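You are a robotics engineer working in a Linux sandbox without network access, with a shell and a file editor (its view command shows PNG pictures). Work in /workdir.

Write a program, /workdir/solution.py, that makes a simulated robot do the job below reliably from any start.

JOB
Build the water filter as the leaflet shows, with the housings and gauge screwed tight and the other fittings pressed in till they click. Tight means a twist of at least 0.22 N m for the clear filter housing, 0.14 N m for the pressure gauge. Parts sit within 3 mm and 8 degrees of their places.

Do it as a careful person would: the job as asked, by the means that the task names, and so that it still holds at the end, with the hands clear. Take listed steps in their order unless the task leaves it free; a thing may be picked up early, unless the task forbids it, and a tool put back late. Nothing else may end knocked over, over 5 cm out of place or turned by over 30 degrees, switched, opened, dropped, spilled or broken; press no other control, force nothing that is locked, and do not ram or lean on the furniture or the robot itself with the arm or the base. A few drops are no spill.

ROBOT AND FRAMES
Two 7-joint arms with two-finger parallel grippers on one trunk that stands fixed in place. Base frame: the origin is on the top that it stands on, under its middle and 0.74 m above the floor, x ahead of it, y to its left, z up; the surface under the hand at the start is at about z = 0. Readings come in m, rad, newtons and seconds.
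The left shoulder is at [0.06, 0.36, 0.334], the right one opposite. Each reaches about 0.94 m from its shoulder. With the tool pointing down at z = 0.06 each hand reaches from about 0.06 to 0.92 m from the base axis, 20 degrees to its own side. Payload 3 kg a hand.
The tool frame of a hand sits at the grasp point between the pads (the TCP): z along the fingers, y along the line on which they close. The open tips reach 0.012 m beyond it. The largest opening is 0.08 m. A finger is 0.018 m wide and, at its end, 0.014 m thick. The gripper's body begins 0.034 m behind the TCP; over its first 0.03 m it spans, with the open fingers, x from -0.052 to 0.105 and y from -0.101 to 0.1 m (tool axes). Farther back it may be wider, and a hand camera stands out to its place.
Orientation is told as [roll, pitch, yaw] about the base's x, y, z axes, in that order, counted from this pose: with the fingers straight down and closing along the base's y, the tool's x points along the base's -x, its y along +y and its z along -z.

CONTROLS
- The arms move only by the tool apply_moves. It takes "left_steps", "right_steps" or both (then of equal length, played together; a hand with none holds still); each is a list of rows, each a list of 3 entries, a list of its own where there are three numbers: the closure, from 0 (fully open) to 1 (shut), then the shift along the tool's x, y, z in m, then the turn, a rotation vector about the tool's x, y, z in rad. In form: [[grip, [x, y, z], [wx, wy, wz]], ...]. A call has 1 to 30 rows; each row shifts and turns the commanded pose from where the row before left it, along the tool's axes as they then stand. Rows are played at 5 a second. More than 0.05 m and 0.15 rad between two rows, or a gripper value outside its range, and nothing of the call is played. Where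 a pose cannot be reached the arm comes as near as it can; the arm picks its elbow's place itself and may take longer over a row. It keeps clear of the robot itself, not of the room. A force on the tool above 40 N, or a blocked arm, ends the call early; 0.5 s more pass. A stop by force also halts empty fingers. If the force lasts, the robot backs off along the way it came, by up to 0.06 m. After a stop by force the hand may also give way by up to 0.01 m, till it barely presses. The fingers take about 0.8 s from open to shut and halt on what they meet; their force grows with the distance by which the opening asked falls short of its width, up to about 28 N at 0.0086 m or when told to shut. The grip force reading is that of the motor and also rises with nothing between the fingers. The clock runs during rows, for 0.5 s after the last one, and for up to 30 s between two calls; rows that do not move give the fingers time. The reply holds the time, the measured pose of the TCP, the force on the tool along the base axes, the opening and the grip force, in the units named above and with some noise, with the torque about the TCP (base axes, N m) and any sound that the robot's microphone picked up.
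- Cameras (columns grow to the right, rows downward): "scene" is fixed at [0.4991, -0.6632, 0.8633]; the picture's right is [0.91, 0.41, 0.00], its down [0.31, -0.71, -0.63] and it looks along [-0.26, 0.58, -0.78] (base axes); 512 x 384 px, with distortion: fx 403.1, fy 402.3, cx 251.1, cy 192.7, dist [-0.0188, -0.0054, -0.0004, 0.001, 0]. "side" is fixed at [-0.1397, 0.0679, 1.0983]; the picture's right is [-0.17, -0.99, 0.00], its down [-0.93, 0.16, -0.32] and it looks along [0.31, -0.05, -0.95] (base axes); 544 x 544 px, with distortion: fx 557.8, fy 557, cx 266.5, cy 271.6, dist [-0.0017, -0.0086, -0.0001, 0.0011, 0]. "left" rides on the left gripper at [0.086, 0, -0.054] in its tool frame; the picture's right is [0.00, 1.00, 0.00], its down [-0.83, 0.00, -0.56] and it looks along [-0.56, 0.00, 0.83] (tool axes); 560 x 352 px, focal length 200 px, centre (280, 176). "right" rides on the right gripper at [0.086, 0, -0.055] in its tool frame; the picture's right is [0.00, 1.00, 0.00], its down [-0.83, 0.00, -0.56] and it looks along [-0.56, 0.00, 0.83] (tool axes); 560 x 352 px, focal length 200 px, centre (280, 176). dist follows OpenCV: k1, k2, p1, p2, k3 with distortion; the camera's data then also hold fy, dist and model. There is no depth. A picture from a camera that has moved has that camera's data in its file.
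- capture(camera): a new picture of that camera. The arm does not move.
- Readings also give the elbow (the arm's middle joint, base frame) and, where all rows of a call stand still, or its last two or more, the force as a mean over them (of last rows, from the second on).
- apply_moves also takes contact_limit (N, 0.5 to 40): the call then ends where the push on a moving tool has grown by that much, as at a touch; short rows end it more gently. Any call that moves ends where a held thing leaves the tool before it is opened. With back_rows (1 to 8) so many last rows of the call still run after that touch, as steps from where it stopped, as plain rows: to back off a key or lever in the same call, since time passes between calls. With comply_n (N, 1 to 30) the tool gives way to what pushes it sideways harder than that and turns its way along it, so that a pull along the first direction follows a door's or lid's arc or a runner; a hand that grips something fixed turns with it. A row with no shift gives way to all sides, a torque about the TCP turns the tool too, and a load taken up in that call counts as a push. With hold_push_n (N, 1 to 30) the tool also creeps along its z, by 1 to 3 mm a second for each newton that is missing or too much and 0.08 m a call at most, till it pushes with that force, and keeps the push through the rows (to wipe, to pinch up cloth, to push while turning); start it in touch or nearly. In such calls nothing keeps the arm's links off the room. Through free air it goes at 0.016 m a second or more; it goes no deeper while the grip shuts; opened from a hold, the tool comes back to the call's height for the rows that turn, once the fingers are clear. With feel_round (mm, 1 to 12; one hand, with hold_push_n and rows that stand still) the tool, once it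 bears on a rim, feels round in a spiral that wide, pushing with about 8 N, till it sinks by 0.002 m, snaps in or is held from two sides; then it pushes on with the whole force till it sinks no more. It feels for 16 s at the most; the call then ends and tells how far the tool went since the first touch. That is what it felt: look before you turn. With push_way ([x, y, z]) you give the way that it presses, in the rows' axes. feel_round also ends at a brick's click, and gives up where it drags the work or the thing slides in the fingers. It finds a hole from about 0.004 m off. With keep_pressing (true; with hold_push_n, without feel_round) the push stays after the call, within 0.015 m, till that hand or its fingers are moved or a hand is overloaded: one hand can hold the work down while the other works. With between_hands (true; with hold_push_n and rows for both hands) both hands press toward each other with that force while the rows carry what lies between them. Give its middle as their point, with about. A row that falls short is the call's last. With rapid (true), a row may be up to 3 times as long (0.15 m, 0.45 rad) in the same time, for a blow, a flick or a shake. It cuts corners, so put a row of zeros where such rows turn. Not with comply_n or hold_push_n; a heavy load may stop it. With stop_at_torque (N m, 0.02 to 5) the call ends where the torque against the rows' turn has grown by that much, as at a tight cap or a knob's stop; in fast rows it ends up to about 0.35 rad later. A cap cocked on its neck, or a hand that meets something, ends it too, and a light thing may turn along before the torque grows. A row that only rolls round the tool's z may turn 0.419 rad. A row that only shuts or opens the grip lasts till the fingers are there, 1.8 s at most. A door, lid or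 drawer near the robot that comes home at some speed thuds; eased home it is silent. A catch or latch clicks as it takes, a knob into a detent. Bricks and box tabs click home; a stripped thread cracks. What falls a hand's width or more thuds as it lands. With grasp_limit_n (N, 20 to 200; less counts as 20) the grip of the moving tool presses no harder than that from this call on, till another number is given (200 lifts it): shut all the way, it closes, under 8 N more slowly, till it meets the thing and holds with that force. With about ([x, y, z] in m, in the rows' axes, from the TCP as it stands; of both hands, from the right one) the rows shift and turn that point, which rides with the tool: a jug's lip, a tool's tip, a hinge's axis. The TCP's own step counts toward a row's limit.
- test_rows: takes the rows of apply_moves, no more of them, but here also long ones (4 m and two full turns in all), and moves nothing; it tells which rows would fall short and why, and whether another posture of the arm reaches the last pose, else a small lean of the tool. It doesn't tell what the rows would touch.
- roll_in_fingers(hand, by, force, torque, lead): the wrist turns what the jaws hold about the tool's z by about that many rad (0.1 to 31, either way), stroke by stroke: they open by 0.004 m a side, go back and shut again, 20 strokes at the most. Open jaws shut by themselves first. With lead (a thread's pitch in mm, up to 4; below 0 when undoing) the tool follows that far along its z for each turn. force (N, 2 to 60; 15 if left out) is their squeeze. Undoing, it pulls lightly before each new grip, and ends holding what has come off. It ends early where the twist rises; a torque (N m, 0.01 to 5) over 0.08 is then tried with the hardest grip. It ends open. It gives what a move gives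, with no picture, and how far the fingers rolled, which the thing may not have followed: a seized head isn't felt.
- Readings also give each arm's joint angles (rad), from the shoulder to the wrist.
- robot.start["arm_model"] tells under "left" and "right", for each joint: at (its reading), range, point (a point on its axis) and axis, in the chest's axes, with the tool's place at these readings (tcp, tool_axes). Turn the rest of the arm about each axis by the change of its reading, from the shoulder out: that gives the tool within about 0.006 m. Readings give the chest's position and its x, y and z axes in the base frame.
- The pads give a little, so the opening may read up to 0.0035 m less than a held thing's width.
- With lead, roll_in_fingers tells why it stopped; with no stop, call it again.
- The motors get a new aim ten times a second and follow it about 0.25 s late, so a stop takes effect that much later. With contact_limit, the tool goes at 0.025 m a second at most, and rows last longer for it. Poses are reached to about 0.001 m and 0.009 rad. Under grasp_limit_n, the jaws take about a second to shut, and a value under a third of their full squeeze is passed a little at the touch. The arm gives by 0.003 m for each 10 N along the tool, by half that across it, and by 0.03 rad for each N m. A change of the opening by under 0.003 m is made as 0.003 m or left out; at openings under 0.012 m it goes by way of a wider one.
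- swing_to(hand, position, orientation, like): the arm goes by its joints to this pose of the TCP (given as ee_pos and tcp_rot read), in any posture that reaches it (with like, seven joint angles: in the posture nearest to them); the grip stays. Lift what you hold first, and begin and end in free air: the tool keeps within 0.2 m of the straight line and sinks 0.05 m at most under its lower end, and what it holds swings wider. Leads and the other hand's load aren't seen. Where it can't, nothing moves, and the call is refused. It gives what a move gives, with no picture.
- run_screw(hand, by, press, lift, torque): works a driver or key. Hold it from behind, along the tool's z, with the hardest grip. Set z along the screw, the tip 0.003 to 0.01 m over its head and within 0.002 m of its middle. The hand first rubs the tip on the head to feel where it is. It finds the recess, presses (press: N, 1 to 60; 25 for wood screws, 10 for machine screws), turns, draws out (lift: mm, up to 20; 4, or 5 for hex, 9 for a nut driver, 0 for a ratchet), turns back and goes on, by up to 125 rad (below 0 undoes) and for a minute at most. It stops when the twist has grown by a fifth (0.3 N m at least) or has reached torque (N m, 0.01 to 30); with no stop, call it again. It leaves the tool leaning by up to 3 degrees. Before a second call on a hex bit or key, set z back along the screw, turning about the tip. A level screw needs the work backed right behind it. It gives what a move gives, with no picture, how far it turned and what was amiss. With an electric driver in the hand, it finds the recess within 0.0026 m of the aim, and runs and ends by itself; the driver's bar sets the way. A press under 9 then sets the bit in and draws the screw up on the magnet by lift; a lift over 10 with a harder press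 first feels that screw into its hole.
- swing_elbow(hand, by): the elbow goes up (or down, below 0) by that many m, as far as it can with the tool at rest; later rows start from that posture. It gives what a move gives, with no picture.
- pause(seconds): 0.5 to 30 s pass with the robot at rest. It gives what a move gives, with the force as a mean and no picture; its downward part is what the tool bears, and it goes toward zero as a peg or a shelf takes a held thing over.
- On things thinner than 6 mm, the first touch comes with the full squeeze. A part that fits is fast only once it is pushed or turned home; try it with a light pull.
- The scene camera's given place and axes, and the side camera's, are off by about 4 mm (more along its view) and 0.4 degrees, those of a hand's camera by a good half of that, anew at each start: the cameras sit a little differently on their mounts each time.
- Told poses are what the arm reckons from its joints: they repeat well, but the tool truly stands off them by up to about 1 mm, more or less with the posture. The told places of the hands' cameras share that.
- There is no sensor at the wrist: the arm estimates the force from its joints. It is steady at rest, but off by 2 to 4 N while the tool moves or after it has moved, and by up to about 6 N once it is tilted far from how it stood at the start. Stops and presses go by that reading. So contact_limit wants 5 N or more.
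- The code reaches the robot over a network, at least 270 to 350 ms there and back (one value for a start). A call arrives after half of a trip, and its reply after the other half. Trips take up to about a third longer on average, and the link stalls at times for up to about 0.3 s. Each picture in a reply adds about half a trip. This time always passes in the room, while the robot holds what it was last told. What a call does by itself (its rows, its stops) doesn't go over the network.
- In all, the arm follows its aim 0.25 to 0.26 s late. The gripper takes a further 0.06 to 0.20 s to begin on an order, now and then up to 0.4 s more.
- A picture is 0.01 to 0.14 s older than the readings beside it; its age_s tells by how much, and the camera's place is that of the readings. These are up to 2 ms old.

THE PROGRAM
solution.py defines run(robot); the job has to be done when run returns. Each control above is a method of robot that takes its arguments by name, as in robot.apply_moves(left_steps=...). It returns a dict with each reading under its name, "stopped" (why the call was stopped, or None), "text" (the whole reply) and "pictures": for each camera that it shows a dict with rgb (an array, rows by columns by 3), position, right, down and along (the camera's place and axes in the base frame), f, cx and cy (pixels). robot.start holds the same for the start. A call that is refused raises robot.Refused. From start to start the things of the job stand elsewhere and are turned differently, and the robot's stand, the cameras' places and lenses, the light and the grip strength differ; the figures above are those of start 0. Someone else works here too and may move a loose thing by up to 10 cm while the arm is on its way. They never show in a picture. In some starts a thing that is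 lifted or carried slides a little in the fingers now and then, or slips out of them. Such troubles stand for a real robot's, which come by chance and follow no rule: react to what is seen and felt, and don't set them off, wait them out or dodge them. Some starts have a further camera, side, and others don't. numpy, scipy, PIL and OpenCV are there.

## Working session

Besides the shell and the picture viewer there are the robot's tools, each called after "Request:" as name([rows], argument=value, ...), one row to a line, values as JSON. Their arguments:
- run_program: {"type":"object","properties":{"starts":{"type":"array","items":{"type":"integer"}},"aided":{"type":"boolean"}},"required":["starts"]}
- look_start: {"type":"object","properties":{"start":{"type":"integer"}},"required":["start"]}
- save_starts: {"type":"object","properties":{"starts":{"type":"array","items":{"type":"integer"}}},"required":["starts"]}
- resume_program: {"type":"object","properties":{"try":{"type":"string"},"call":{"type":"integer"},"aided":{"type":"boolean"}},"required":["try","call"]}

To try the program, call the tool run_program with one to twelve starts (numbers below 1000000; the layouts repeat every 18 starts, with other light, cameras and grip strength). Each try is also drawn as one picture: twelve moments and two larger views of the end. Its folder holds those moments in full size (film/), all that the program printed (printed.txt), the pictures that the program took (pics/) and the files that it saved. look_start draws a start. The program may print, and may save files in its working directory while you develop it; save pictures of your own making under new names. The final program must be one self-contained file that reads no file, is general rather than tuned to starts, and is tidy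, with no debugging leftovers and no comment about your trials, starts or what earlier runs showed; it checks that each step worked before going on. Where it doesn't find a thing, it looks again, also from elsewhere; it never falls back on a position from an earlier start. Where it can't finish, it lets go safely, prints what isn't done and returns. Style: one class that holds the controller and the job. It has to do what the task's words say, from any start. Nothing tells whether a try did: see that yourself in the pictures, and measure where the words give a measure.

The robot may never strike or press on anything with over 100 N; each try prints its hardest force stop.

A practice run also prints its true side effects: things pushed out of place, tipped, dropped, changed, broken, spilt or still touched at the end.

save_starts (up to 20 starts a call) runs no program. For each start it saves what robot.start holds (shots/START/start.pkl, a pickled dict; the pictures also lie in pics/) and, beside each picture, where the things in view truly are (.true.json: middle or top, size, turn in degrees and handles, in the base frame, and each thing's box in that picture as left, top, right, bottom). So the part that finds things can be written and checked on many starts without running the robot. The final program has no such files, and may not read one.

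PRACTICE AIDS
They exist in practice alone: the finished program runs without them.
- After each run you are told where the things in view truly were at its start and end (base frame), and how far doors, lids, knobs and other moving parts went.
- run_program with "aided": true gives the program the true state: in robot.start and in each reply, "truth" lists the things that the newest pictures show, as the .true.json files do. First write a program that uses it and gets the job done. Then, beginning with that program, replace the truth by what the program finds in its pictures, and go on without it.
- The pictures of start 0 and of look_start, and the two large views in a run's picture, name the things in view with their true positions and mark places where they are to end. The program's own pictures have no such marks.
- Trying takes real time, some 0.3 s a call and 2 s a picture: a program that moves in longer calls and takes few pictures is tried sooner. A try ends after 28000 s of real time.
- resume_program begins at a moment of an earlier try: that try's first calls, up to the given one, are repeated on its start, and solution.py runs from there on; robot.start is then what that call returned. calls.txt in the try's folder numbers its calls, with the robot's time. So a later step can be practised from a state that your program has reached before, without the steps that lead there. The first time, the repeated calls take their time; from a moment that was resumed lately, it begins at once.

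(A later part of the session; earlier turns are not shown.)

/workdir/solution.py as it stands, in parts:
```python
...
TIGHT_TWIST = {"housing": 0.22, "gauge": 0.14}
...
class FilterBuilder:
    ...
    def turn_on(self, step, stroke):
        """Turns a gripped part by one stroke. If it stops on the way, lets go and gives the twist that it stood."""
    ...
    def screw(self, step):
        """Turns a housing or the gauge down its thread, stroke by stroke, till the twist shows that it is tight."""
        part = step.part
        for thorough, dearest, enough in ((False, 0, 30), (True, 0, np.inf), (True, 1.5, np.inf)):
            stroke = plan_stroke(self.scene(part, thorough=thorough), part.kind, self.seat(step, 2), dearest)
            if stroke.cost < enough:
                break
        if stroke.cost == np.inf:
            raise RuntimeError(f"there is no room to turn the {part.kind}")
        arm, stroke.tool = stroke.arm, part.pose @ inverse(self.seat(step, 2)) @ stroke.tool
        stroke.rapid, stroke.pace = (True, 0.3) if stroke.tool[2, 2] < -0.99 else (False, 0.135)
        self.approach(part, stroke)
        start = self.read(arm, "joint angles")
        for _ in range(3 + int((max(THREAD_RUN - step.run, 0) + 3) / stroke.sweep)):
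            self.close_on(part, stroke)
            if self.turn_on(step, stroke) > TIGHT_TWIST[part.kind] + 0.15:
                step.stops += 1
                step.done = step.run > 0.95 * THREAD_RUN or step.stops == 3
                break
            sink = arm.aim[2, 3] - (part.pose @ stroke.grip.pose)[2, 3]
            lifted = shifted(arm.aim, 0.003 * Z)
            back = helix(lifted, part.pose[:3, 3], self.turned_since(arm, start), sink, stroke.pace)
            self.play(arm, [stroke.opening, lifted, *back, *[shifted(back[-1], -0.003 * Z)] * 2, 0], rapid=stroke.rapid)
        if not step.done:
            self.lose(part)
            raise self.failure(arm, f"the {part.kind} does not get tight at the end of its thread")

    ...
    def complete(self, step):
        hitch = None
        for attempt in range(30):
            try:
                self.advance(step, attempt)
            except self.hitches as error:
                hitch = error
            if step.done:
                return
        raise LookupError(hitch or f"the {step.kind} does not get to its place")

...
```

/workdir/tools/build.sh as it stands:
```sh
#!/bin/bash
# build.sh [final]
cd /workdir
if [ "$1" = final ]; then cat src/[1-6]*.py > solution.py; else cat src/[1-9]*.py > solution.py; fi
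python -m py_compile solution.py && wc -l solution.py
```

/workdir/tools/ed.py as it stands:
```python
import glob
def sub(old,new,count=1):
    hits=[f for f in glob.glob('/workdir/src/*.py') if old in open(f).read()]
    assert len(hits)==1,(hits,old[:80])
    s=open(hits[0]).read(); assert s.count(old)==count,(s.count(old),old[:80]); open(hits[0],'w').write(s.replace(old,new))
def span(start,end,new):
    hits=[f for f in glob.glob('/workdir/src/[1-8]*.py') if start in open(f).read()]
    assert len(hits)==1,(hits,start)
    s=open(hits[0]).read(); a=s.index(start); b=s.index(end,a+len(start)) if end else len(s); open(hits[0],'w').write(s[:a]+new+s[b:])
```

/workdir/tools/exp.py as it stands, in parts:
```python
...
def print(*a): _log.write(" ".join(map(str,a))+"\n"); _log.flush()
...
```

View /workdir/runs/032_start220/film.png

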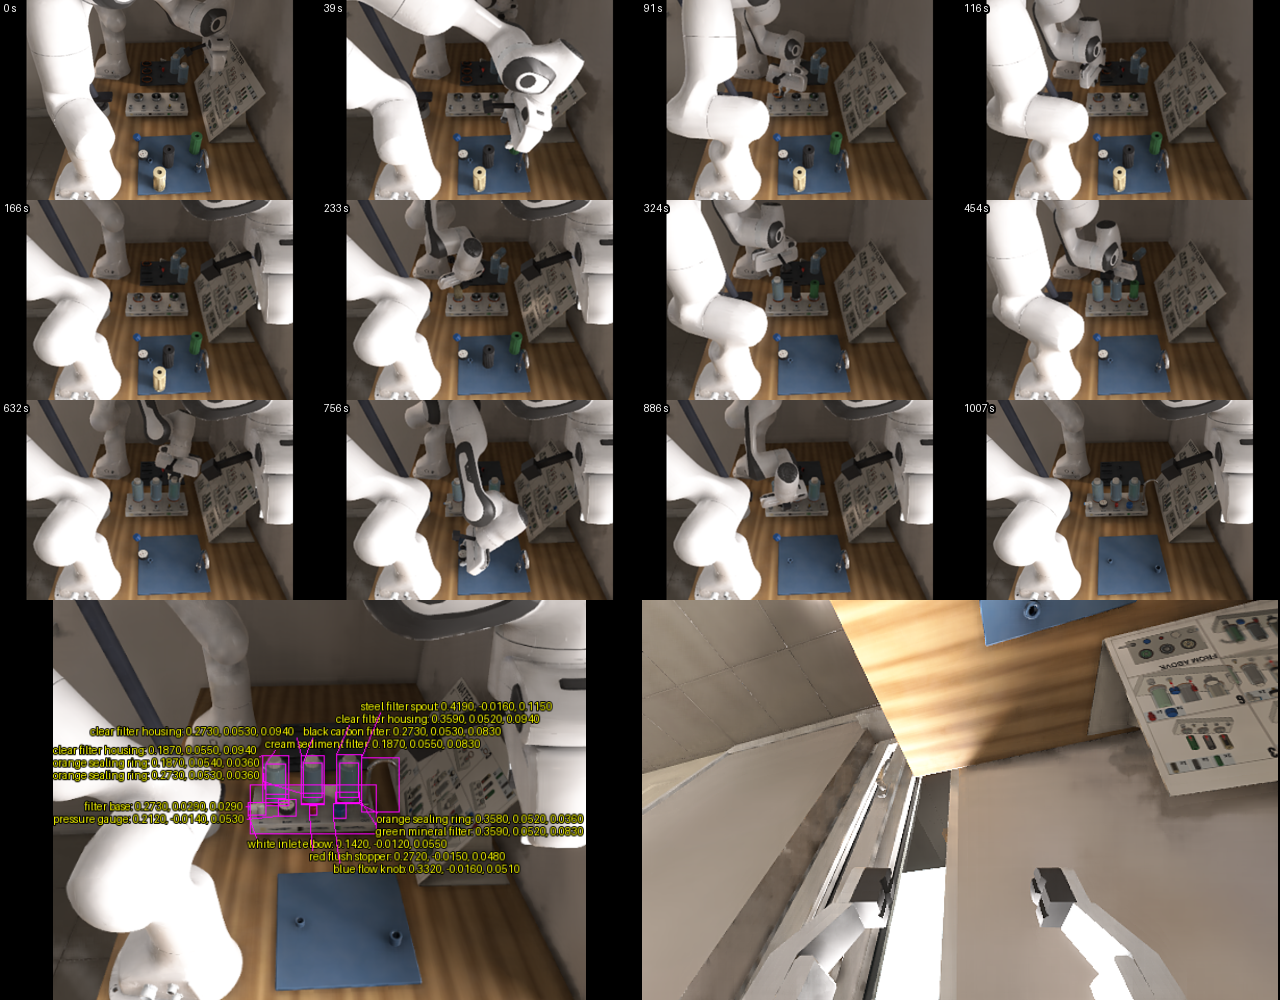

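```bash
cd /workdir/tools; cat > /tmp/a.py <<'E'
from ed import *
sub('''            except self.hitches as error:
                hitch = error
''','''            except self.hitches as error:
                hitch = error
                print(f"The {step.kind} step is planned anew: {error}.")
''')
sub('''            if self.turn_on(step, stroke) > TIGHT_TWIST[part.kind] + 0.15:
                step.stops += 1
''','''            twist = self.turn_on(step, stroke)
            if twist > TIGHT_TWIST[part.kind] + 0.15:
                print(f"The {part.kind} stands a twist of {twist:.2f} N m.")
                step.stops += 1
''')
E
python < /tmp/a.py; cd ..; tools/build.sh final; cp solution.py tools/solution_033.txt; diff tools/solution_032.txt solution.py
```

```text
2536 solution.py
2400c2400,2402
<             if self.turn_on(step, stroke) > TIGHT_TWIST[part.kind] + 0.15:
---
>             twist = self.turn_on(step, stroke)
>             if twist > TIGHT_TWIST[part.kind] + 0.15:
>                 print(f"The {part.kind} stands a twist of {twist:.2f} N m.")
2503a2506
>                 print(f"The {step.kind} step is planned anew: {error}.")
```

Request:
run_program(starts=[228,229,230,231,232,233,234,235,236,237])

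```text
start 228: the program ran to its end; ended at 1295 s after 578 calls; force stops 0; side effects: none; picture: runs/033_start228/film.png
truly, at the start (base frame, m): filter base middle [0.322, -0.004, 0.029], turned -176.0 degrees; orange sealing ring middle [0.279, 0.356, 0.017], turned -94.0 degrees; cream sediment filter middle [0.445, -0.236, 0.054], turned 78.0 degrees; orange sealing ring middle [0.273, 0.272, 0.017], turned -94.0 degrees; black carbon filter middle [0.38, -0.446, 0.054], turned 27.0 degrees; orange sealing ring middle [0.267, 0.189, 0.017], turned -94.0 degrees; green mineral filter middle [0.299, -0.528, 0.02], turned 177.0 degrees; clear filter housing middle [0.542, 0.419, 0.028], turned 130.0 degrees; clear filter housing middle [0.471, 0.273, 0.064], turned -88.0 degrees; clear filter housing middle [0.459, 0.151, 0.064], turned 38.0 degrees; white inlet elbow middle [0.379, 0.343, 0.016], turned -118.0 degrees; pressure gauge middle [0.25, -0.335, 0.025], turned 33.0 degrees; red flush stopper middle [0.345, 0.179, 0.016], turned 176.0 degrees; blue flow knob middle [0.238, -0.229, 0.019], turned -53.0 degrees; steel filter spout middle [0.443, -0.427, 0.089], turned -93.0 degrees; water filter leaflet middle [0.619, -0.055, 0.133], turned -89.0 degrees
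truly, at the end (base frame, m): filter base middle [0.322, -0.004, 0.029], turned -176.0 degrees; orange sealing ring middle [0.237, -0.035, 0.036], turned 26.0 degrees; cream sediment filter middle [0.41, -0.022, 0.083], turned 92.0 degrees; orange sealing ring middle [0.323, -0.027, 0.036], turned -49.0 degrees; black carbon filter middle [0.324, -0.028, 0.083], turned -92.0 degrees; orange sealing ring middle [0.409, -0.021, 0.036], turned -4.0 degrees; green mineral filter middle [0.238, -0.035, 0.083], turned 165.0 degrees; clear filter housing middle [0.238, -0.034, 0.094], turned 51.0 degrees; clear filter housing middle [0.324, -0.028, 0.094], turned -140.0 degrees; clear filter housing middle [0.409, -0.021, 0.094], turned 17.0 degrees; white inlet elbow middle [0.448, 0.05, 0.055], turned -176.0 degrees; pressure gauge middle [0.378, 0.045, 0.053], turned 108.0 degrees; red flush stopper middle [0.318, 0.04, 0.048], turned 73.0 degrees; blue flow knob middle [0.259, 0.036, 0.051], turned 48.0 degrees; steel filter spout middle [0.172, 0.029, 0.115], turned -176.0 degrees
The ring step is planned anew: the ring needs another stance.
The housing stands a twist of 0.40 N m.
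The housing stands a twist of 0.51 N m.
The housing step is planned anew: the housing is not where it was.
The housing stands a twist of 0.44 N m.
The elbow step is planned anew: the elbow is not where it was.
The gauge stands a twist of 0.99 N m.
The stopper step is planned anew: the stopper needs another stance.
The stopper step is planned anew: the stopper did not go in.
The stopper step is planned anew: the stopper needs another stance.
The stopper step is planned anew: the stopper needs another stance.
The stopper step is planned anew: the stopper did not go in.
The stopper step is planned anew: the stopper did not go in.
The stopper step is planned anew: the stopper did not go in.
The stopper step is planned anew: the stopper did not go in.
The stopper step is planned anew: the stopper needs another stance.
The stopper step is planned anew: the stopper is not where it was.

start 229: the program ran to its end; ended at 972 s after 439 calls; force stops 0; side effects: none; picture: runs/033_start229/film.png
truly, at the start (base frame, m): filter base middle [0.32, 0.118, 0.029], turned 160.0 degrees; orange sealing ring middle [0.28, 0.509, 0.017], turned -90.0 degrees; cream sediment filter middle [0.391, -0.261, 0.054], turned 9.0 degrees; orange sealing ring middle [0.28, 0.425, 0.017], turned -90.0 degrees; black carbon filter middle [0.415, -0.163, 0.054], turned -31.0 degrees; orange sealing ring middle [0.28, 0.341, 0.017], turned -90.0 degrees; green mineral filter middle [0.485, -0.182, 0.054], turned -68.0 degrees; clear filter housing middle [0.445, 0.511, 0.064], turned -90.0 degrees; clear filter housing middle [0.407, 0.433, 0.064], turned 114.0 degrees; clear filter housing middle [0.36, 0.319, 0.064], turned 171.0 degrees; white inlet elbow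 middle [0.391, 0.527, 0.016], turned -84.0 degrees; pressure gauge middle [0.273, -0.178, 0.025], turned -173.0 degrees; red flush stopper middle [0.36, 0.373, 0.024], turned -90.0 degrees; blue flow knob middle [0.253, -0.112, 0.017], turned 102.0 degrees; steel filter spout middle [0.483, -0.274, 0.089], turned -88.0 degrees; water filter leaflet middle [0.619, 0.156, 0.133], turned -88.0 degrees
truly, at the end (base frame, m): filter base middle [0.318, 0.118, 0.029], turned 160.0 degrees; orange sealing ring middle [0.391, 0.067, 0.036], turned 134.0 degrees; cream sediment filter middle [0.391, 0.066, 0.083], turned -112.0 degrees; orange sealing ring middle [0.311, 0.095, 0.036], turned -180.0 degrees; black carbon filter middle [0.31, 0.096, 0.083], turned 73.0 degrees; orange sealing ring middle [0.229, 0.125, 0.036], turned 47.0 degrees; green mineral filter middle [0.229, 0.125, 0.083], turned -7.0 degrees; clear filter housing middle [0.391, 0.066, 0.094], turned -157.0 degrees; clear filter housing middle [0.31, 0.096, 0.094], turned 45.0 degrees; clear filter housing middle [0.229, 0.125, 0.094], turned 118.0 degrees; white inlet elbow middle [0.455, 0.115, 0.055], turned 160.0 degrees; pressure gauge middle [0.39, 0.139, 0.053], turned -158.0 degrees; red flush stopper middle [0.333, 0.16, 0.048], turned -30.0 degrees; blue flow knob middle [0.277, 0.18, 0.051], turned -166.0 degrees; steel filter spout middle [0.195, 0.209, 0.115], turned 161.0 degrees
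The housing stands a twist of 0.66 N m.
The housing stands a twist of 0.65 N m.
The housing stands a twist of 0.54 N m.
The elbow step is planned anew: the elbow needs another stance.
The gauge stands a twist of 1.04 N m.

start 230: the program ran to its end; ended at 1165 s after 517 calls; force stops 1, the hardest at 40 N; side effects: none; picture: runs/033_start230/film.png
truly, at the start (base frame, m): filter base middle [0.324, -0.014, 0.029], turned -159.0 degrees; orange sealing ring middle [0.28, 0.359, 0.017], turned -90.0 degrees; cream sediment filter middle [0.263, -0.447, 0.054], turned 52.0 degrees; orange sealing ring middle [0.28, 0.275, 0.017], turned -90.0 degrees; black carbon filter middle [0.48, -0.317, 0.054], turned 149.0 degrees; orange sealing ring middle [0.28, 0.191, 0.017], turned -90.0 degrees; green mineral filter middle [0.396, -0.315, 0.054], turned 4.0 degrees; clear filter housing middle [0.45, 0.469, 0.028], turned -177.0 degrees; clear filter housing middle [0.37, 0.156, 0.064], turned 6.0 degrees; clear filter housing middle [0.472, 0.182, 0.064], turned -38.0 degrees; white inlet elbow middle [0.496, 0.289, 0.012], turned 55.0 degrees; pressure gauge middle [0.248, -0.309, 0.025], turned -67.0 degrees; red flush stopper middle [0.4, 0.293, 0.021], turned -93.0 degrees; blue flow knob middle [0.227, -0.215, 0.015], turned -152.0 degrees; steel filter spout middle [0.453, -0.407, 0.089], turned -90.0 degrees; grey parts board middle [0.365, 0.275, 0.011], turned -90.0 degrees
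truly, at the end (base frame, m): filter base middle [0.323, -0.013, 0.029], turned -159.0 degrees; orange sealing ring middle [0.332, -0.036, 0.036], turned 90.0 degrees; cream sediment filter middle [0.413, -0.005, 0.083], turned 129.0 degrees; orange sealing ring middle [0.412, -0.004, 0.036], turned -47.0 degrees; black carbon filter middle [0.332, -0.035, 0.083], turned 178.0 degrees; orange sealing ring middle [0.252, -0.066, 0.036], turned -57.0 degrees; green mineral filter middle [0.252, -0.066, 0.083], turned -10.0 degrees; clear filter housing middle [0.332, -0.035, 0.094], turned 142.0 degrees; clear filter housing middle [0.251, -0.066, 0.094], turned -91.0 degrees; clear filter housing middle [0.412, -0.005, 0.094], turned -61.0 degrees; white inlet elbow middle [0.429, 0.074, 0.055], turned -158.0 degrees; pressure gauge middle [0.364, 0.049, 0.053], turned 38.0 degrees; red flush stopper middle [0.308, 0.028, 0.048], turned 58.0 degrees; blue flow knob middle [0.251, 0.007, 0.051], turned 0.0 degrees; steel filter spout middle [0.17, -0.024, 0.115], turned -159.0 degrees
The cream step is planned anew: the housing is not where it was.
The housing stands a twist of 0.61 N m.
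The housing step is planned anew: the housing is not where it was.
The housing stands a twist of 0.41 N m.
The housing stands a twist of 0.50 N m.
The gauge stands a twist of 0.71 N m.

start 231: the program ran to its end; ended at 1112 s after 496 calls; force stops 2, the hardest at 40 N; side effects: none; picture: runs/033_start231/film.png
truly, at the start (base frame, m): filter base middle [0.306, -0.054, 0.029], turned 9.0 degrees; orange sealing ring middle [0.23, 0.359, 0.017], turned -90.0 degrees; cream sediment filter middle [0.341, -0.397, 0.054], turned 90.0 degrees; orange sealing ring middle [0.23, 0.275, 0.017], turned -90.0 degrees; black carbon filter middle [0.394, -0.25, 0.054], turned 26.0 degrees; orange sealing ring middle [0.23, 0.191, 0.017], turned -90.0 degrees; green mineral filter middle [0.434, -0.323, 0.054], turned -136.0 degrees; clear filter housing middle [0.476, 0.446, 0.028], turned 138.0 degrees; clear filter housing middle [0.508, 0.31, 0.028], turned 90.0 degrees; clear filter housing middle [0.422, 0.185, 0.064], turned -20.0 degrees; white inlet elbow middle [0.379, 0.33, 0.016], turned 45.0 degrees; pressure gauge middle [0.217, -0.313, 0.025], turned -60.0 degrees; red flush stopper middle [0.319, 0.188, 0.021], turned 120.0 degrees; blue flow knob middle [0.227, -0.191, 0.011], turned -122.0 degrees; steel filter spout middle [0.403, -0.425, 0.089], turned -92.0 degrees; water filter leaflet middle [0.59, -0.069, 0.133], turned -89.0 degrees
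truly, at the end (base frame, m): filter base middle [0.305, -0.053, 0.029], turned 9.0 degrees; orange sealing ring middle [0.386, -0.017, 0.036], turned -112.0 degrees; cream sediment filter middle [0.217, -0.044, 0.083], turned -90.0 degrees; orange sealing ring middle [0.301, -0.029, 0.036], turned 88.0 degrees; black carbon filter middle [0.302, -0.03, 0.083], turned 17.0 degrees; orange sealing ring middle [0.216, -0.044, 0.036], turned -32.0 degrees; green mineral filter middle [0.387, -0.016, 0.083], turned -122.0 degrees; clear filter housing middle [0.301, -0.03, 0.094], turned 156.0 degrees; clear filter housing middle [0.386, -0.016, 0.094], turned -174.0 degrees; clear filter housing middle [0.216, -0.043, 0.094], turned -77.0 degrees; white inlet elbow middle [0.184, -0.117, 0.055], turned 9.0 degrees; pressure gauge middle [0.253, -0.106, 0.053], turned -138.0 degrees; red flush stopper middle [0.312, -0.097, 0.048], turned 89.0 degrees; blue flow knob middle [0.371, -0.087, 0.051], turned -137.0 degrees; steel filter spout middle [0.457, -0.073, 0.115], turned 9.0 degrees
The ring step is planned anew: the ring slipped out of the fingers.
The ring step is planned anew: the ring needs another stance.
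The ring step is planned anew: the ring needs another stance.
The black step is planned anew: the black needs another stance.
The housing stands a twist of 0.47 N m.
The housing stands a twist of 0.65 N m.
The housing stands a twist of 0.51 N m.
The gauge step is planned anew: the gauge needs another stance.
The gauge stands a twist of 0.76 N m.

start 232: the program ran to its end; ended at 912 s after 418 calls; force stops 0; side effects: none; picture: runs/033_start232/film.png
truly, at the start (base frame, m): filter base middle [0.382, 0.109, 0.029], turned 93.0 degrees; orange sealing ring middle [0.277, 0.499, 0.017], turned -89.0 degrees; cream sediment filter middle [0.321, -0.251, 0.054], turned 132.0 degrees; orange sealing ring middle [0.279, 0.415, 0.017], turned -89.0 degrees; black carbon filter middle [0.429, -0.165, 0.054], turned -118.0 degrees; orange sealing ring middle [0.281, 0.331, 0.017], turned -89.0 degrees; green mineral filter middle [0.402, -0.247, 0.054], turned 56.0 degrees; clear filter housing middle [0.467, 0.503, 0.064], turned 79.0 degrees; clear filter housing middle [0.444, 0.418, 0.064], turned -89.0 degrees; clear filter housing middle [0.446, 0.332, 0.064], turned -89.0 degrees; white inlet elbow middle [0.356, 0.519, 0.016], turned 125.0 degrees; pressure gauge middle [0.259, -0.116, 0.017], turned -8.0 degrees; red flush stopper middle [0.394, 0.343, 0.021], turned -145.0 degrees; blue flow knob middle [0.271, -0.186, 0.019], turned -127.0 degrees; steel filter spout middle [0.481, -0.289, 0.089], turned -90.0 degrees; water filter leaflet middle [0.635, 0.072, 0.133], turned -92.0 degrees
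truly, at the end (base frame, m): filter base middle [0.381, 0.108, 0.029], turned 93.0 degrees; orange sealing ring middle [0.363, 0.021, 0.036], turned 122.0 degrees; cream sediment filter middle [0.363, 0.02, 0.083], turned -47.0 degrees; orange sealing ring middle [0.353, 0.192, 0.036], turned -135.0 degrees; black carbon filter middle [0.357, 0.107, 0.083], turned -103.0 degrees; orange sealing ring middle [0.358, 0.107, 0.036], turned -23.0 degrees; green mineral filter middle [0.352, 0.193, 0.083], turned 146.0 degrees; clear filter housing middle [0.363, 0.021, 0.094], turned 9.0 degrees; clear filter housing middle [0.358, 0.107, 0.094], turned -144.0 degrees; clear filter housing middle [0.352, 0.193, 0.094], turned -126.0 degrees; white inlet elbow middle [0.433, -0.018, 0.055], turned 94.0 degrees; pressure gauge middle [0.429, 0.051, 0.053], turned -8.0 degrees; red flush stopper middle [0.425, 0.111, 0.048], turned -145.0 degrees; blue flow knob middle [0.422, 0.171, 0.051], turned -97.0 degrees; steel filter spout middle [0.417, 0.258, 0.115], turned 93.0 degrees
The housing stands a twist of 0.69 N m.
The housing stands a twist of 0.60 N m.
The housing stands a twist of 0.45 N m.
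The gauge stands a twist of 0.38 N m.

start 233: the program ran to its end; ended at 1086 s after 491 calls; force stops 1, the hardest at 40 N; side effects: none; picture: runs/033_start233/film.png
truly, at the start (base frame, m): filter base middle [0.328, 0.042, 0.029], turned -28.0 degrees; orange sealing ring middle [0.262, 0.463, 0.017], turned -86.0 degrees; cream sediment filter middle [0.444, -0.201, 0.054], turned 109.0 degrees; orange sealing ring middle [0.268, 0.379, 0.017], turned -86.0 degrees; black carbon filter middle [0.361, -0.247, 0.054], turned 25.0 degrees; orange sealing ring middle [0.273, 0.295, 0.017], turned -86.0 degrees; green mineral filter middle [0.274, -0.323, 0.054], turned -108.0 degrees; clear filter housing middle [0.428, 0.495, 0.064], turned -70.0 degrees; clear filter housing middle [0.544, 0.409, 0.028], turned -85.0 degrees; clear filter housing middle [0.403, 0.181, 0.028], turned 176.0 degrees; white inlet elbow middle [0.346, 0.517, 0.013], turned -81.0 degrees; pressure gauge middle [0.27, -0.197, 0.025], turned 91.0 degrees; red flush stopper middle [0.349, 0.392, 0.021], turned -72.0 degrees; blue flow knob middle [0.273, -0.129, 0.019], turned -35.0 degrees; steel filter spout middle [0.46, -0.315, 0.089], turned -91.0 degrees; water filter leaflet middle [0.617, 0.132, 0.133], turned -90.0 degrees
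truly, at the end (base frame, m): filter base middle [0.328, 0.042, 0.029], turned -28.0 degrees; orange sealing ring middle [0.262, 0.103, 0.036], turned 113.0 degrees; cream sediment filter middle [0.263, 0.103, 0.083], turned 154.0 degrees; orange sealing ring middle [0.415, 0.022, 0.036], turned -24.0 degrees; black carbon filter middle [0.339, 0.062, 0.083], turned 10.0 degrees; orange sealing ring middle [0.339, 0.063, 0.036], turned -12.0 degrees; green mineral filter middle [0.416, 0.023, 0.083], turned -167.0 degrees; clear filter housing middle [0.263, 0.103, 0.094], turned -137.0 degrees; clear filter housing middle [0.415, 0.023, 0.094], turned 58.0 degrees; clear filter housing middle [0.339, 0.063, 0.094], turned -163.0 degrees; white inlet elbow middle [0.193, 0.063, 0.055], turned -27.0 degrees; pressure gauge middle [0.254, 0.03, 0.053], turned -14.0 degrees; red flush stopper middle [0.308, 0.003, 0.048], turned 153.0 degrees; blue flow knob middle [0.361, -0.025, 0.051], turned -96.0 degrees; steel filter spout middle [0.438, -0.065, 0.115], turned -27.0 degrees
The ring step is planned anew: the ring needs another stance.
The ring step is planned anew: the ring needs another stance.
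The ring step is planned anew: the ring needs another stance.
The housing stands a twist of 0.52 N m.
The housing stands a twist of 0.49 N m.
The housing stands a twist of 0.77 N m.
The elbow step is planned anew: the elbow needs another stance.
The gauge stands a twist of 0.97 N m.

start 234: the program ran to its end; ended at 1293 s after 586 calls; force stops 0; side effects: none; picture: runs/033_start234/film.png
truly, at the start (base frame, m): filter base middle [0.212, -0.034, 0.029], turned -5.0 degrees; orange sealing ring middle [0.178, 0.362, 0.017], turned -87.0 degrees; cream sediment filter middle [0.305, -0.43, 0.054], turned 100.0 degrees; orange sealing ring middle [0.182, 0.278, 0.017], turned -87.0 degrees; black carbon filter middle [0.386, -0.33, 0.054], turned -176.0 degrees; orange sealing ring middle [0.187, 0.194, 0.017], turned -87.0 degrees; green mineral filter middle [0.257, -0.269, 0.054], turned 101.0 degrees; clear filter housing middle [0.342, 0.373, 0.064], turned -87.0 degrees; clear filter housing middle [0.347, 0.288, 0.064], turned -87.0 degrees; clear filter housing middle [0.322, 0.189, 0.064], turned -165.0 degrees; white inlet elbow middle [0.284, 0.368, 0.016], turned 63.0 degrees; pressure gauge middle [0.214, -0.356, 0.022], turned -127.0 degrees; red flush stopper middle [0.233, 0.298, 0.021], turned 48.0 degrees; blue flow knob middle [0.204, -0.182, 0.015], turned 157.0 degrees; steel filter spout middle [0.368, -0.409, 0.089], turned -90.0 degrees; water filter leaflet middle [0.522, -0.062, 0.133], turned -90.0 degrees
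truly, at the end (base frame, m): filter base middle [0.213, -0.034, 0.029], turned -6.0 degrees; orange sealing ring middle [0.3, -0.018, 0.036], turned 102.0 degrees; cream sediment filter middle [0.13, -0.001, 0.083], turned -110.0 degrees; orange sealing ring middle [0.215, -0.01, 0.036], turned -106.0 degrees; black carbon filter middle [0.215, -0.009, 0.083], turned -147.0 degrees; orange sealing ring middle [0.129, 0.0, 0.036], turned -55.0 degrees; green mineral filter middle [0.3, -0.019, 0.083], turned 61.0 degrees; clear filter housing middle [0.215, -0.01, 0.094], turned -155.0 degrees; clear filter housing middle [0.13, -0.001, 0.094], turned -96.0 degrees; clear filter housing middle [0.301, -0.019, 0.094], turned -150.0 degrees; white inlet elbow middle [0.079, -0.064, 0.055], turned -6.0 degrees; pressure gauge middle [0.149, -0.071, 0.053], turned -77.0 degrees; red flush stopper middle [0.208, -0.077, 0.048], turned -57.0 degrees; blue flow knob middle [0.268, -0.084, 0.051], turned -127.0 degrees; steel filter spout middle [0.354, -0.093, 0.115], turned -7.0 degrees
The ring step is planned anew: the ring slipped out of the fingers.
The ring step is planned anew: the housing is not where it was.
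The housing stands a twist of 0.41 N m.
The housing stands a twist of 0.48 N m.
The housing step is planned anew: the housing is not where it was.
The housing stands a twist of 0.38 N m.
The elbow step is planned anew: the elbow needs another stance.
The gauge stands a twist of 0.31 N m.

start 235: the program ran to its end; ended at 939 s after 434 calls; force stops 1, the hardest at 40 N; side effects: none; picture: runs/033_start235/film.png
truly, at the start (base frame, m): filter base middle [0.325, 0.104, 0.029], turned -4.0 degrees; orange sealing ring middle [0.275, 0.515, 0.017], turned -94.0 degrees; cream sediment filter middle [0.483, -0.013, 0.02], turned -11.0 degrees; orange sealing ring middle [0.269, 0.431, 0.017], turned -94.0 degrees; black carbon filter middle [0.396, -0.26, 0.054], turned 72.0 degrees; orange sealing ring middle [0.263, 0.347, 0.017], turned -94.0 degrees; green mineral filter middle [0.253, -0.287, 0.054], turned -46.0 degrees; clear filter housing middle [0.44, 0.505, 0.064], turned -94.0 degrees; clear filter housing middle [0.353, 0.225, 0.039], turned 151.0 degrees; clear filter housing middle [0.443, 0.297, 0.064], turned -121.0 degrees; white inlet elbow middle [0.383, 0.533, 0.016], turned 30.0 degrees; pressure gauge middle [0.263, -0.181, 0.025], turned -85.0 degrees; red flush stopper middle [0.367, 0.411, 0.021], turned -142.0 degrees; blue flow knob middle [0.278, -0.064, 0.019], turned 44.0 degrees; steel filter spout middle [0.456, -0.276, 0.089], turned -96.0 degrees; water filter leaflet middle [0.614, 0.182, 0.133], turned -93.0 degrees
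truly, at the end (base frame, m): filter base middle [0.325, 0.104, 0.029], turned -4.0 degrees; orange sealing ring middle [0.241, 0.134, 0.036], turned 113.0 degrees; cream sediment filter middle [0.241, 0.134, 0.083], turned -105.0 degrees; orange sealing ring middle [0.327, 0.128, 0.036], turned 72.0 degrees; black carbon filter middle [0.327, 0.128, 0.083], turned -93.0 degrees; orange sealing ring middle [0.412, 0.121, 0.036], turned -59.0 degrees; green mineral filter middle [0.412, 0.122, 0.083], turned -61.0 degrees; clear filter housing middle [0.241, 0.134, 0.094], turned -163.0 degrees; clear filter housing middle [0.412, 0.122, 0.094], turned -61.0 degrees; clear filter housing middle [0.327, 0.128, 0.094], turned -158.0 degrees; white inlet elbow middle [0.193, 0.069, 0.055], turned -4.0 degrees; pressure gauge middle [0.262, 0.064, 0.053], turned -175.0 degrees; red flush stopper middle [0.322, 0.06, 0.048], turned 129.0 degrees; blue flow knob middle [0.382, 0.056, 0.051], turned 44.0 degrees; steel filter spout middle [0.469, 0.05, 0.115], turned -3.0 degrees
The housing stands a twist of 0.73 N m.
The housing stands a twist of 0.42 N m.
The housing stands a twist of 0.45 N m.
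The gauge stands a twist of 0.71 N m.

start 236: the program ran to its end; ended at 1246 s after 558 calls; force stops 0; side effects: none; picture: runs/033_start236/film.png
truly, at the start (base frame, m): filter base middle [0.338, 0.046, 0.029], turned 11.0 degrees; orange sealing ring middle [0.265, 0.405, 0.017], turned -92.0 degrees; cream sediment filter middle [0.43, -0.192, 0.054], turned -107.0 degrees; orange sealing ring middle [0.263, 0.321, 0.017], turned -92.0 degrees; black carbon filter middle [0.374, -0.394, 0.054], turned -171.0 degrees; orange sealing ring middle [0.26, 0.237, 0.017], turned -92.0 degrees; green mineral filter middle [0.338, -0.331, 0.054], turned 43.0 degrees; clear filter housing middle [0.446, 0.514, 0.028], turned 179.0 degrees; clear filter housing middle [0.362, 0.51, 0.028], turned 91.0 degrees; clear filter housing middle [0.464, 0.225, 0.064], turned -13.0 degrees; white inlet elbow middle [0.374, 0.38, 0.016], turned 38.0 degrees; pressure gauge middle [0.248, -0.292, 0.025], turned -15.0 degrees; red flush stopper middle [0.338, 0.233, 0.021], turned -172.0 degrees; blue flow knob middle [0.271, -0.165, 0.019], turned -92.0 degrees; steel filter spout middle [0.457, -0.361, 0.089], turned -90.0 degrees; water filter leaflet middle [0.634, 0.06, 0.133], turned -93.0 degrees
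truly, at the end (base frame, m): filter base middle [0.338, 0.046, 0.029], turned 11.0 degrees; orange sealing ring middle [0.418, 0.086, 0.036], turned -42.0 degrees; cream sediment filter middle [0.249, 0.053, 0.083], turned -92.0 degrees; orange sealing ring middle [0.333, 0.069, 0.036], turned 62.0 degrees; black carbon filter middle [0.334, 0.069, 0.083], turned -6.0 degrees; orange sealing ring middle [0.248, 0.053, 0.036], turned -47.0 degrees; green mineral filter middle [0.418, 0.086, 0.083], turned 13.0 degrees; clear filter housing middle [0.333, 0.069, 0.094], turned 172.0 degrees; clear filter housing middle [0.418, 0.086, 0.094], turned -68.0 degrees; clear filter housing middle [0.249, 0.053, 0.094], turned -7.0 degrees; white inlet elbow middle [0.219, -0.023, 0.055], turned 13.0 degrees; pressure gauge middle [0.288, -0.009, 0.053], turned -113.0 degrees; red flush stopper middle [0.346, 0.003, 0.048], turned 99.0 degrees; blue flow knob middle [0.405, 0.014, 0.051], turned -122.0 degrees; steel filter spout middle [0.491, 0.032, 0.115], turned 13.0 degrees
The ring step is planned anew: the ring needs another stance.
The ring step is planned anew: the ring needs another stance.
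The housing stands a twist of 0.50 N m.
The housing step is planned anew: the housing is not where it was.
The housing stands a twist of 0.51 N m.
The housing step is planned anew: the housing is not where it was.
The housing stands a twist of 0.46 N m.
The elbow step is planned anew: the elbow needs another stance.
The gauge step is planned anew: the gauge is not where it was.
The gauge stands a twist of 0.39 N m.

start 237: the program ran to its end; ended at 1496 s after 847 calls; force stops 2, the hardest at 40 N; side effects: none; picture: runs/033_start237/film.png
truly, at the start (base frame, m): filter base middle [0.286, 0.072, 0.029], turned -81.0 degrees; orange sealing ring middle [0.28, 0.459, 0.017], turned -90.0 degrees; cream sediment filter middle [0.452, -0.175, 0.054], turned 69.0 degrees; orange sealing ring middle [0.28, 0.375, 0.017], turned -90.0 degrees; black carbon filter middle [0.362, -0.286, 0.054], turned 142.0 degrees; orange sealing ring middle [0.28, 0.291, 0.017], turned -90.0 degrees; green mineral filter middle [0.331, -0.357, 0.054], turned -20.0 degrees; clear filter housing middle [0.547, 0.512, 0.028], turned 116.0 degrees; clear filter housing middle [0.445, 0.375, 0.064], turned -90.0 degrees; clear filter housing middle [0.388, 0.099, 0.028], turned -165.0 degrees; white inlet elbow middle [0.362, 0.488, 0.016], turned -49.0 degrees; pressure gauge middle [0.255, -0.213, 0.025], turned 63.0 degrees; red flush stopper middle [0.385, 0.357, 0.021], turned -100.0 degrees; blue flow knob middle [0.256, -0.133, 0.019], turned 123.0 degrees; steel filter spout middle [0.457, -0.311, 0.089], turned -90.0 degrees; water filter leaflet middle [0.636, 0.065, 0.133], turned -88.0 degrees
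truly, at the end (base frame, m): filter base middle [0.286, 0.072, 0.029], turned -81.0 degrees; orange sealing ring middle [0.322, -0.01, 0.036], turned 95.0 degrees; cream sediment filter middle [0.297, 0.161, 0.083], turned 113.0 degrees; orange sealing ring middle [0.309, 0.075, 0.036], turned 46.0 degrees; black carbon filter middle [0.31, 0.075, 0.083], turned 172.0 degrees; orange sealing ring middle [0.297, 0.161, 0.036], turned -53.0 degrees; green mineral filter middle [0.348, -0.161, 0.054], turned -90.0 degrees; clear filter housing middle [0.547, 0.512, 0.028], turned 116.0 degrees; clear filter housing middle [0.445, 0.375, 0.064], turned -90.0 degrees; clear filter housing middle [0.387, 0.099, 0.028], turned -165.0 degrees; white inlet elbow middle [0.362, 0.488, 0.016], turned -49.0 degrees; pressure gauge middle [0.255, -0.213, 0.025], turned 63.0 degrees; red flush stopper middle [0.385, 0.357, 0.021], turned -100.0 degrees; blue flow knob middle [0.256, -0.133, 0.019], turned 123.0 degrees; steel filter spout middle [0.458, -0.312, 0.089], turned -90.0 degrees
new: the ring is not where it was.
The ring step is planned anew: the base is not where it was.
The ring step is planned anew: the base is not where it was.
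The ring step is planned anew: the base is not where it was.
The ring step is planned anew: the base is not where it was.
The ring step is planned anew: the base is not where it was.
The ring step is planned anew: the base is not where it was.
The ring step is planned anew: the ring is not where it was.
The ring step is planned anew: the fingers did not get the ring.
The ring step is planned anew: the fingers did not get the ring.
The ring step is planned anew: the fingers did not get the ring.
The black step is planned anew: the base is not where it was.
The black step is planned anew: the black is not where it was.
The green step is planned anew: the base is not where it was.
The green step is planned anew: the base is not where it was.
The green step is planned anew: the base is not where it was.
The green step is planned anew: the base is not where it was.
The green step is planned anew: the base is not where it was.
The green step is planned anew: the base is not where it was.
The green step is planned anew: the green did not go in.
The green step is planned anew: the base is not where it was.
The green step is planned anew: the base is not where it was.
The green step is planned anew: the base is not where it was.
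The green step is planned anew: the base is not where it was.
The green step is planned anew: the base is not where it was.
The green step is planned anew: the base is not where it was.
The green step is planned anew: the base is not where it was.
The green step is planned anew: the base is not where it was.
The green step is planned anew: the base is not where it was.
The green step is planned anew: the base is not where it was.
The green step is planned anew: the base is not where it was.
The green step is planned anew: the base is not where it was.
The green step is planned anew: the base is not where it was.
The green step is planned anew: the base is not where it was.
The green step is planned anew: the base is not where it was.
The green step is planned anew: the base is not where it was.
The green step is planned anew: the base is not where it was.
The green step is planned anew: the base is not where it was.
The green step is planned anew: the base is not where it was.
Not done: green, housing, housing, housing, elbow, gauge, stopper, knob, spout (the base is not where it was).
```

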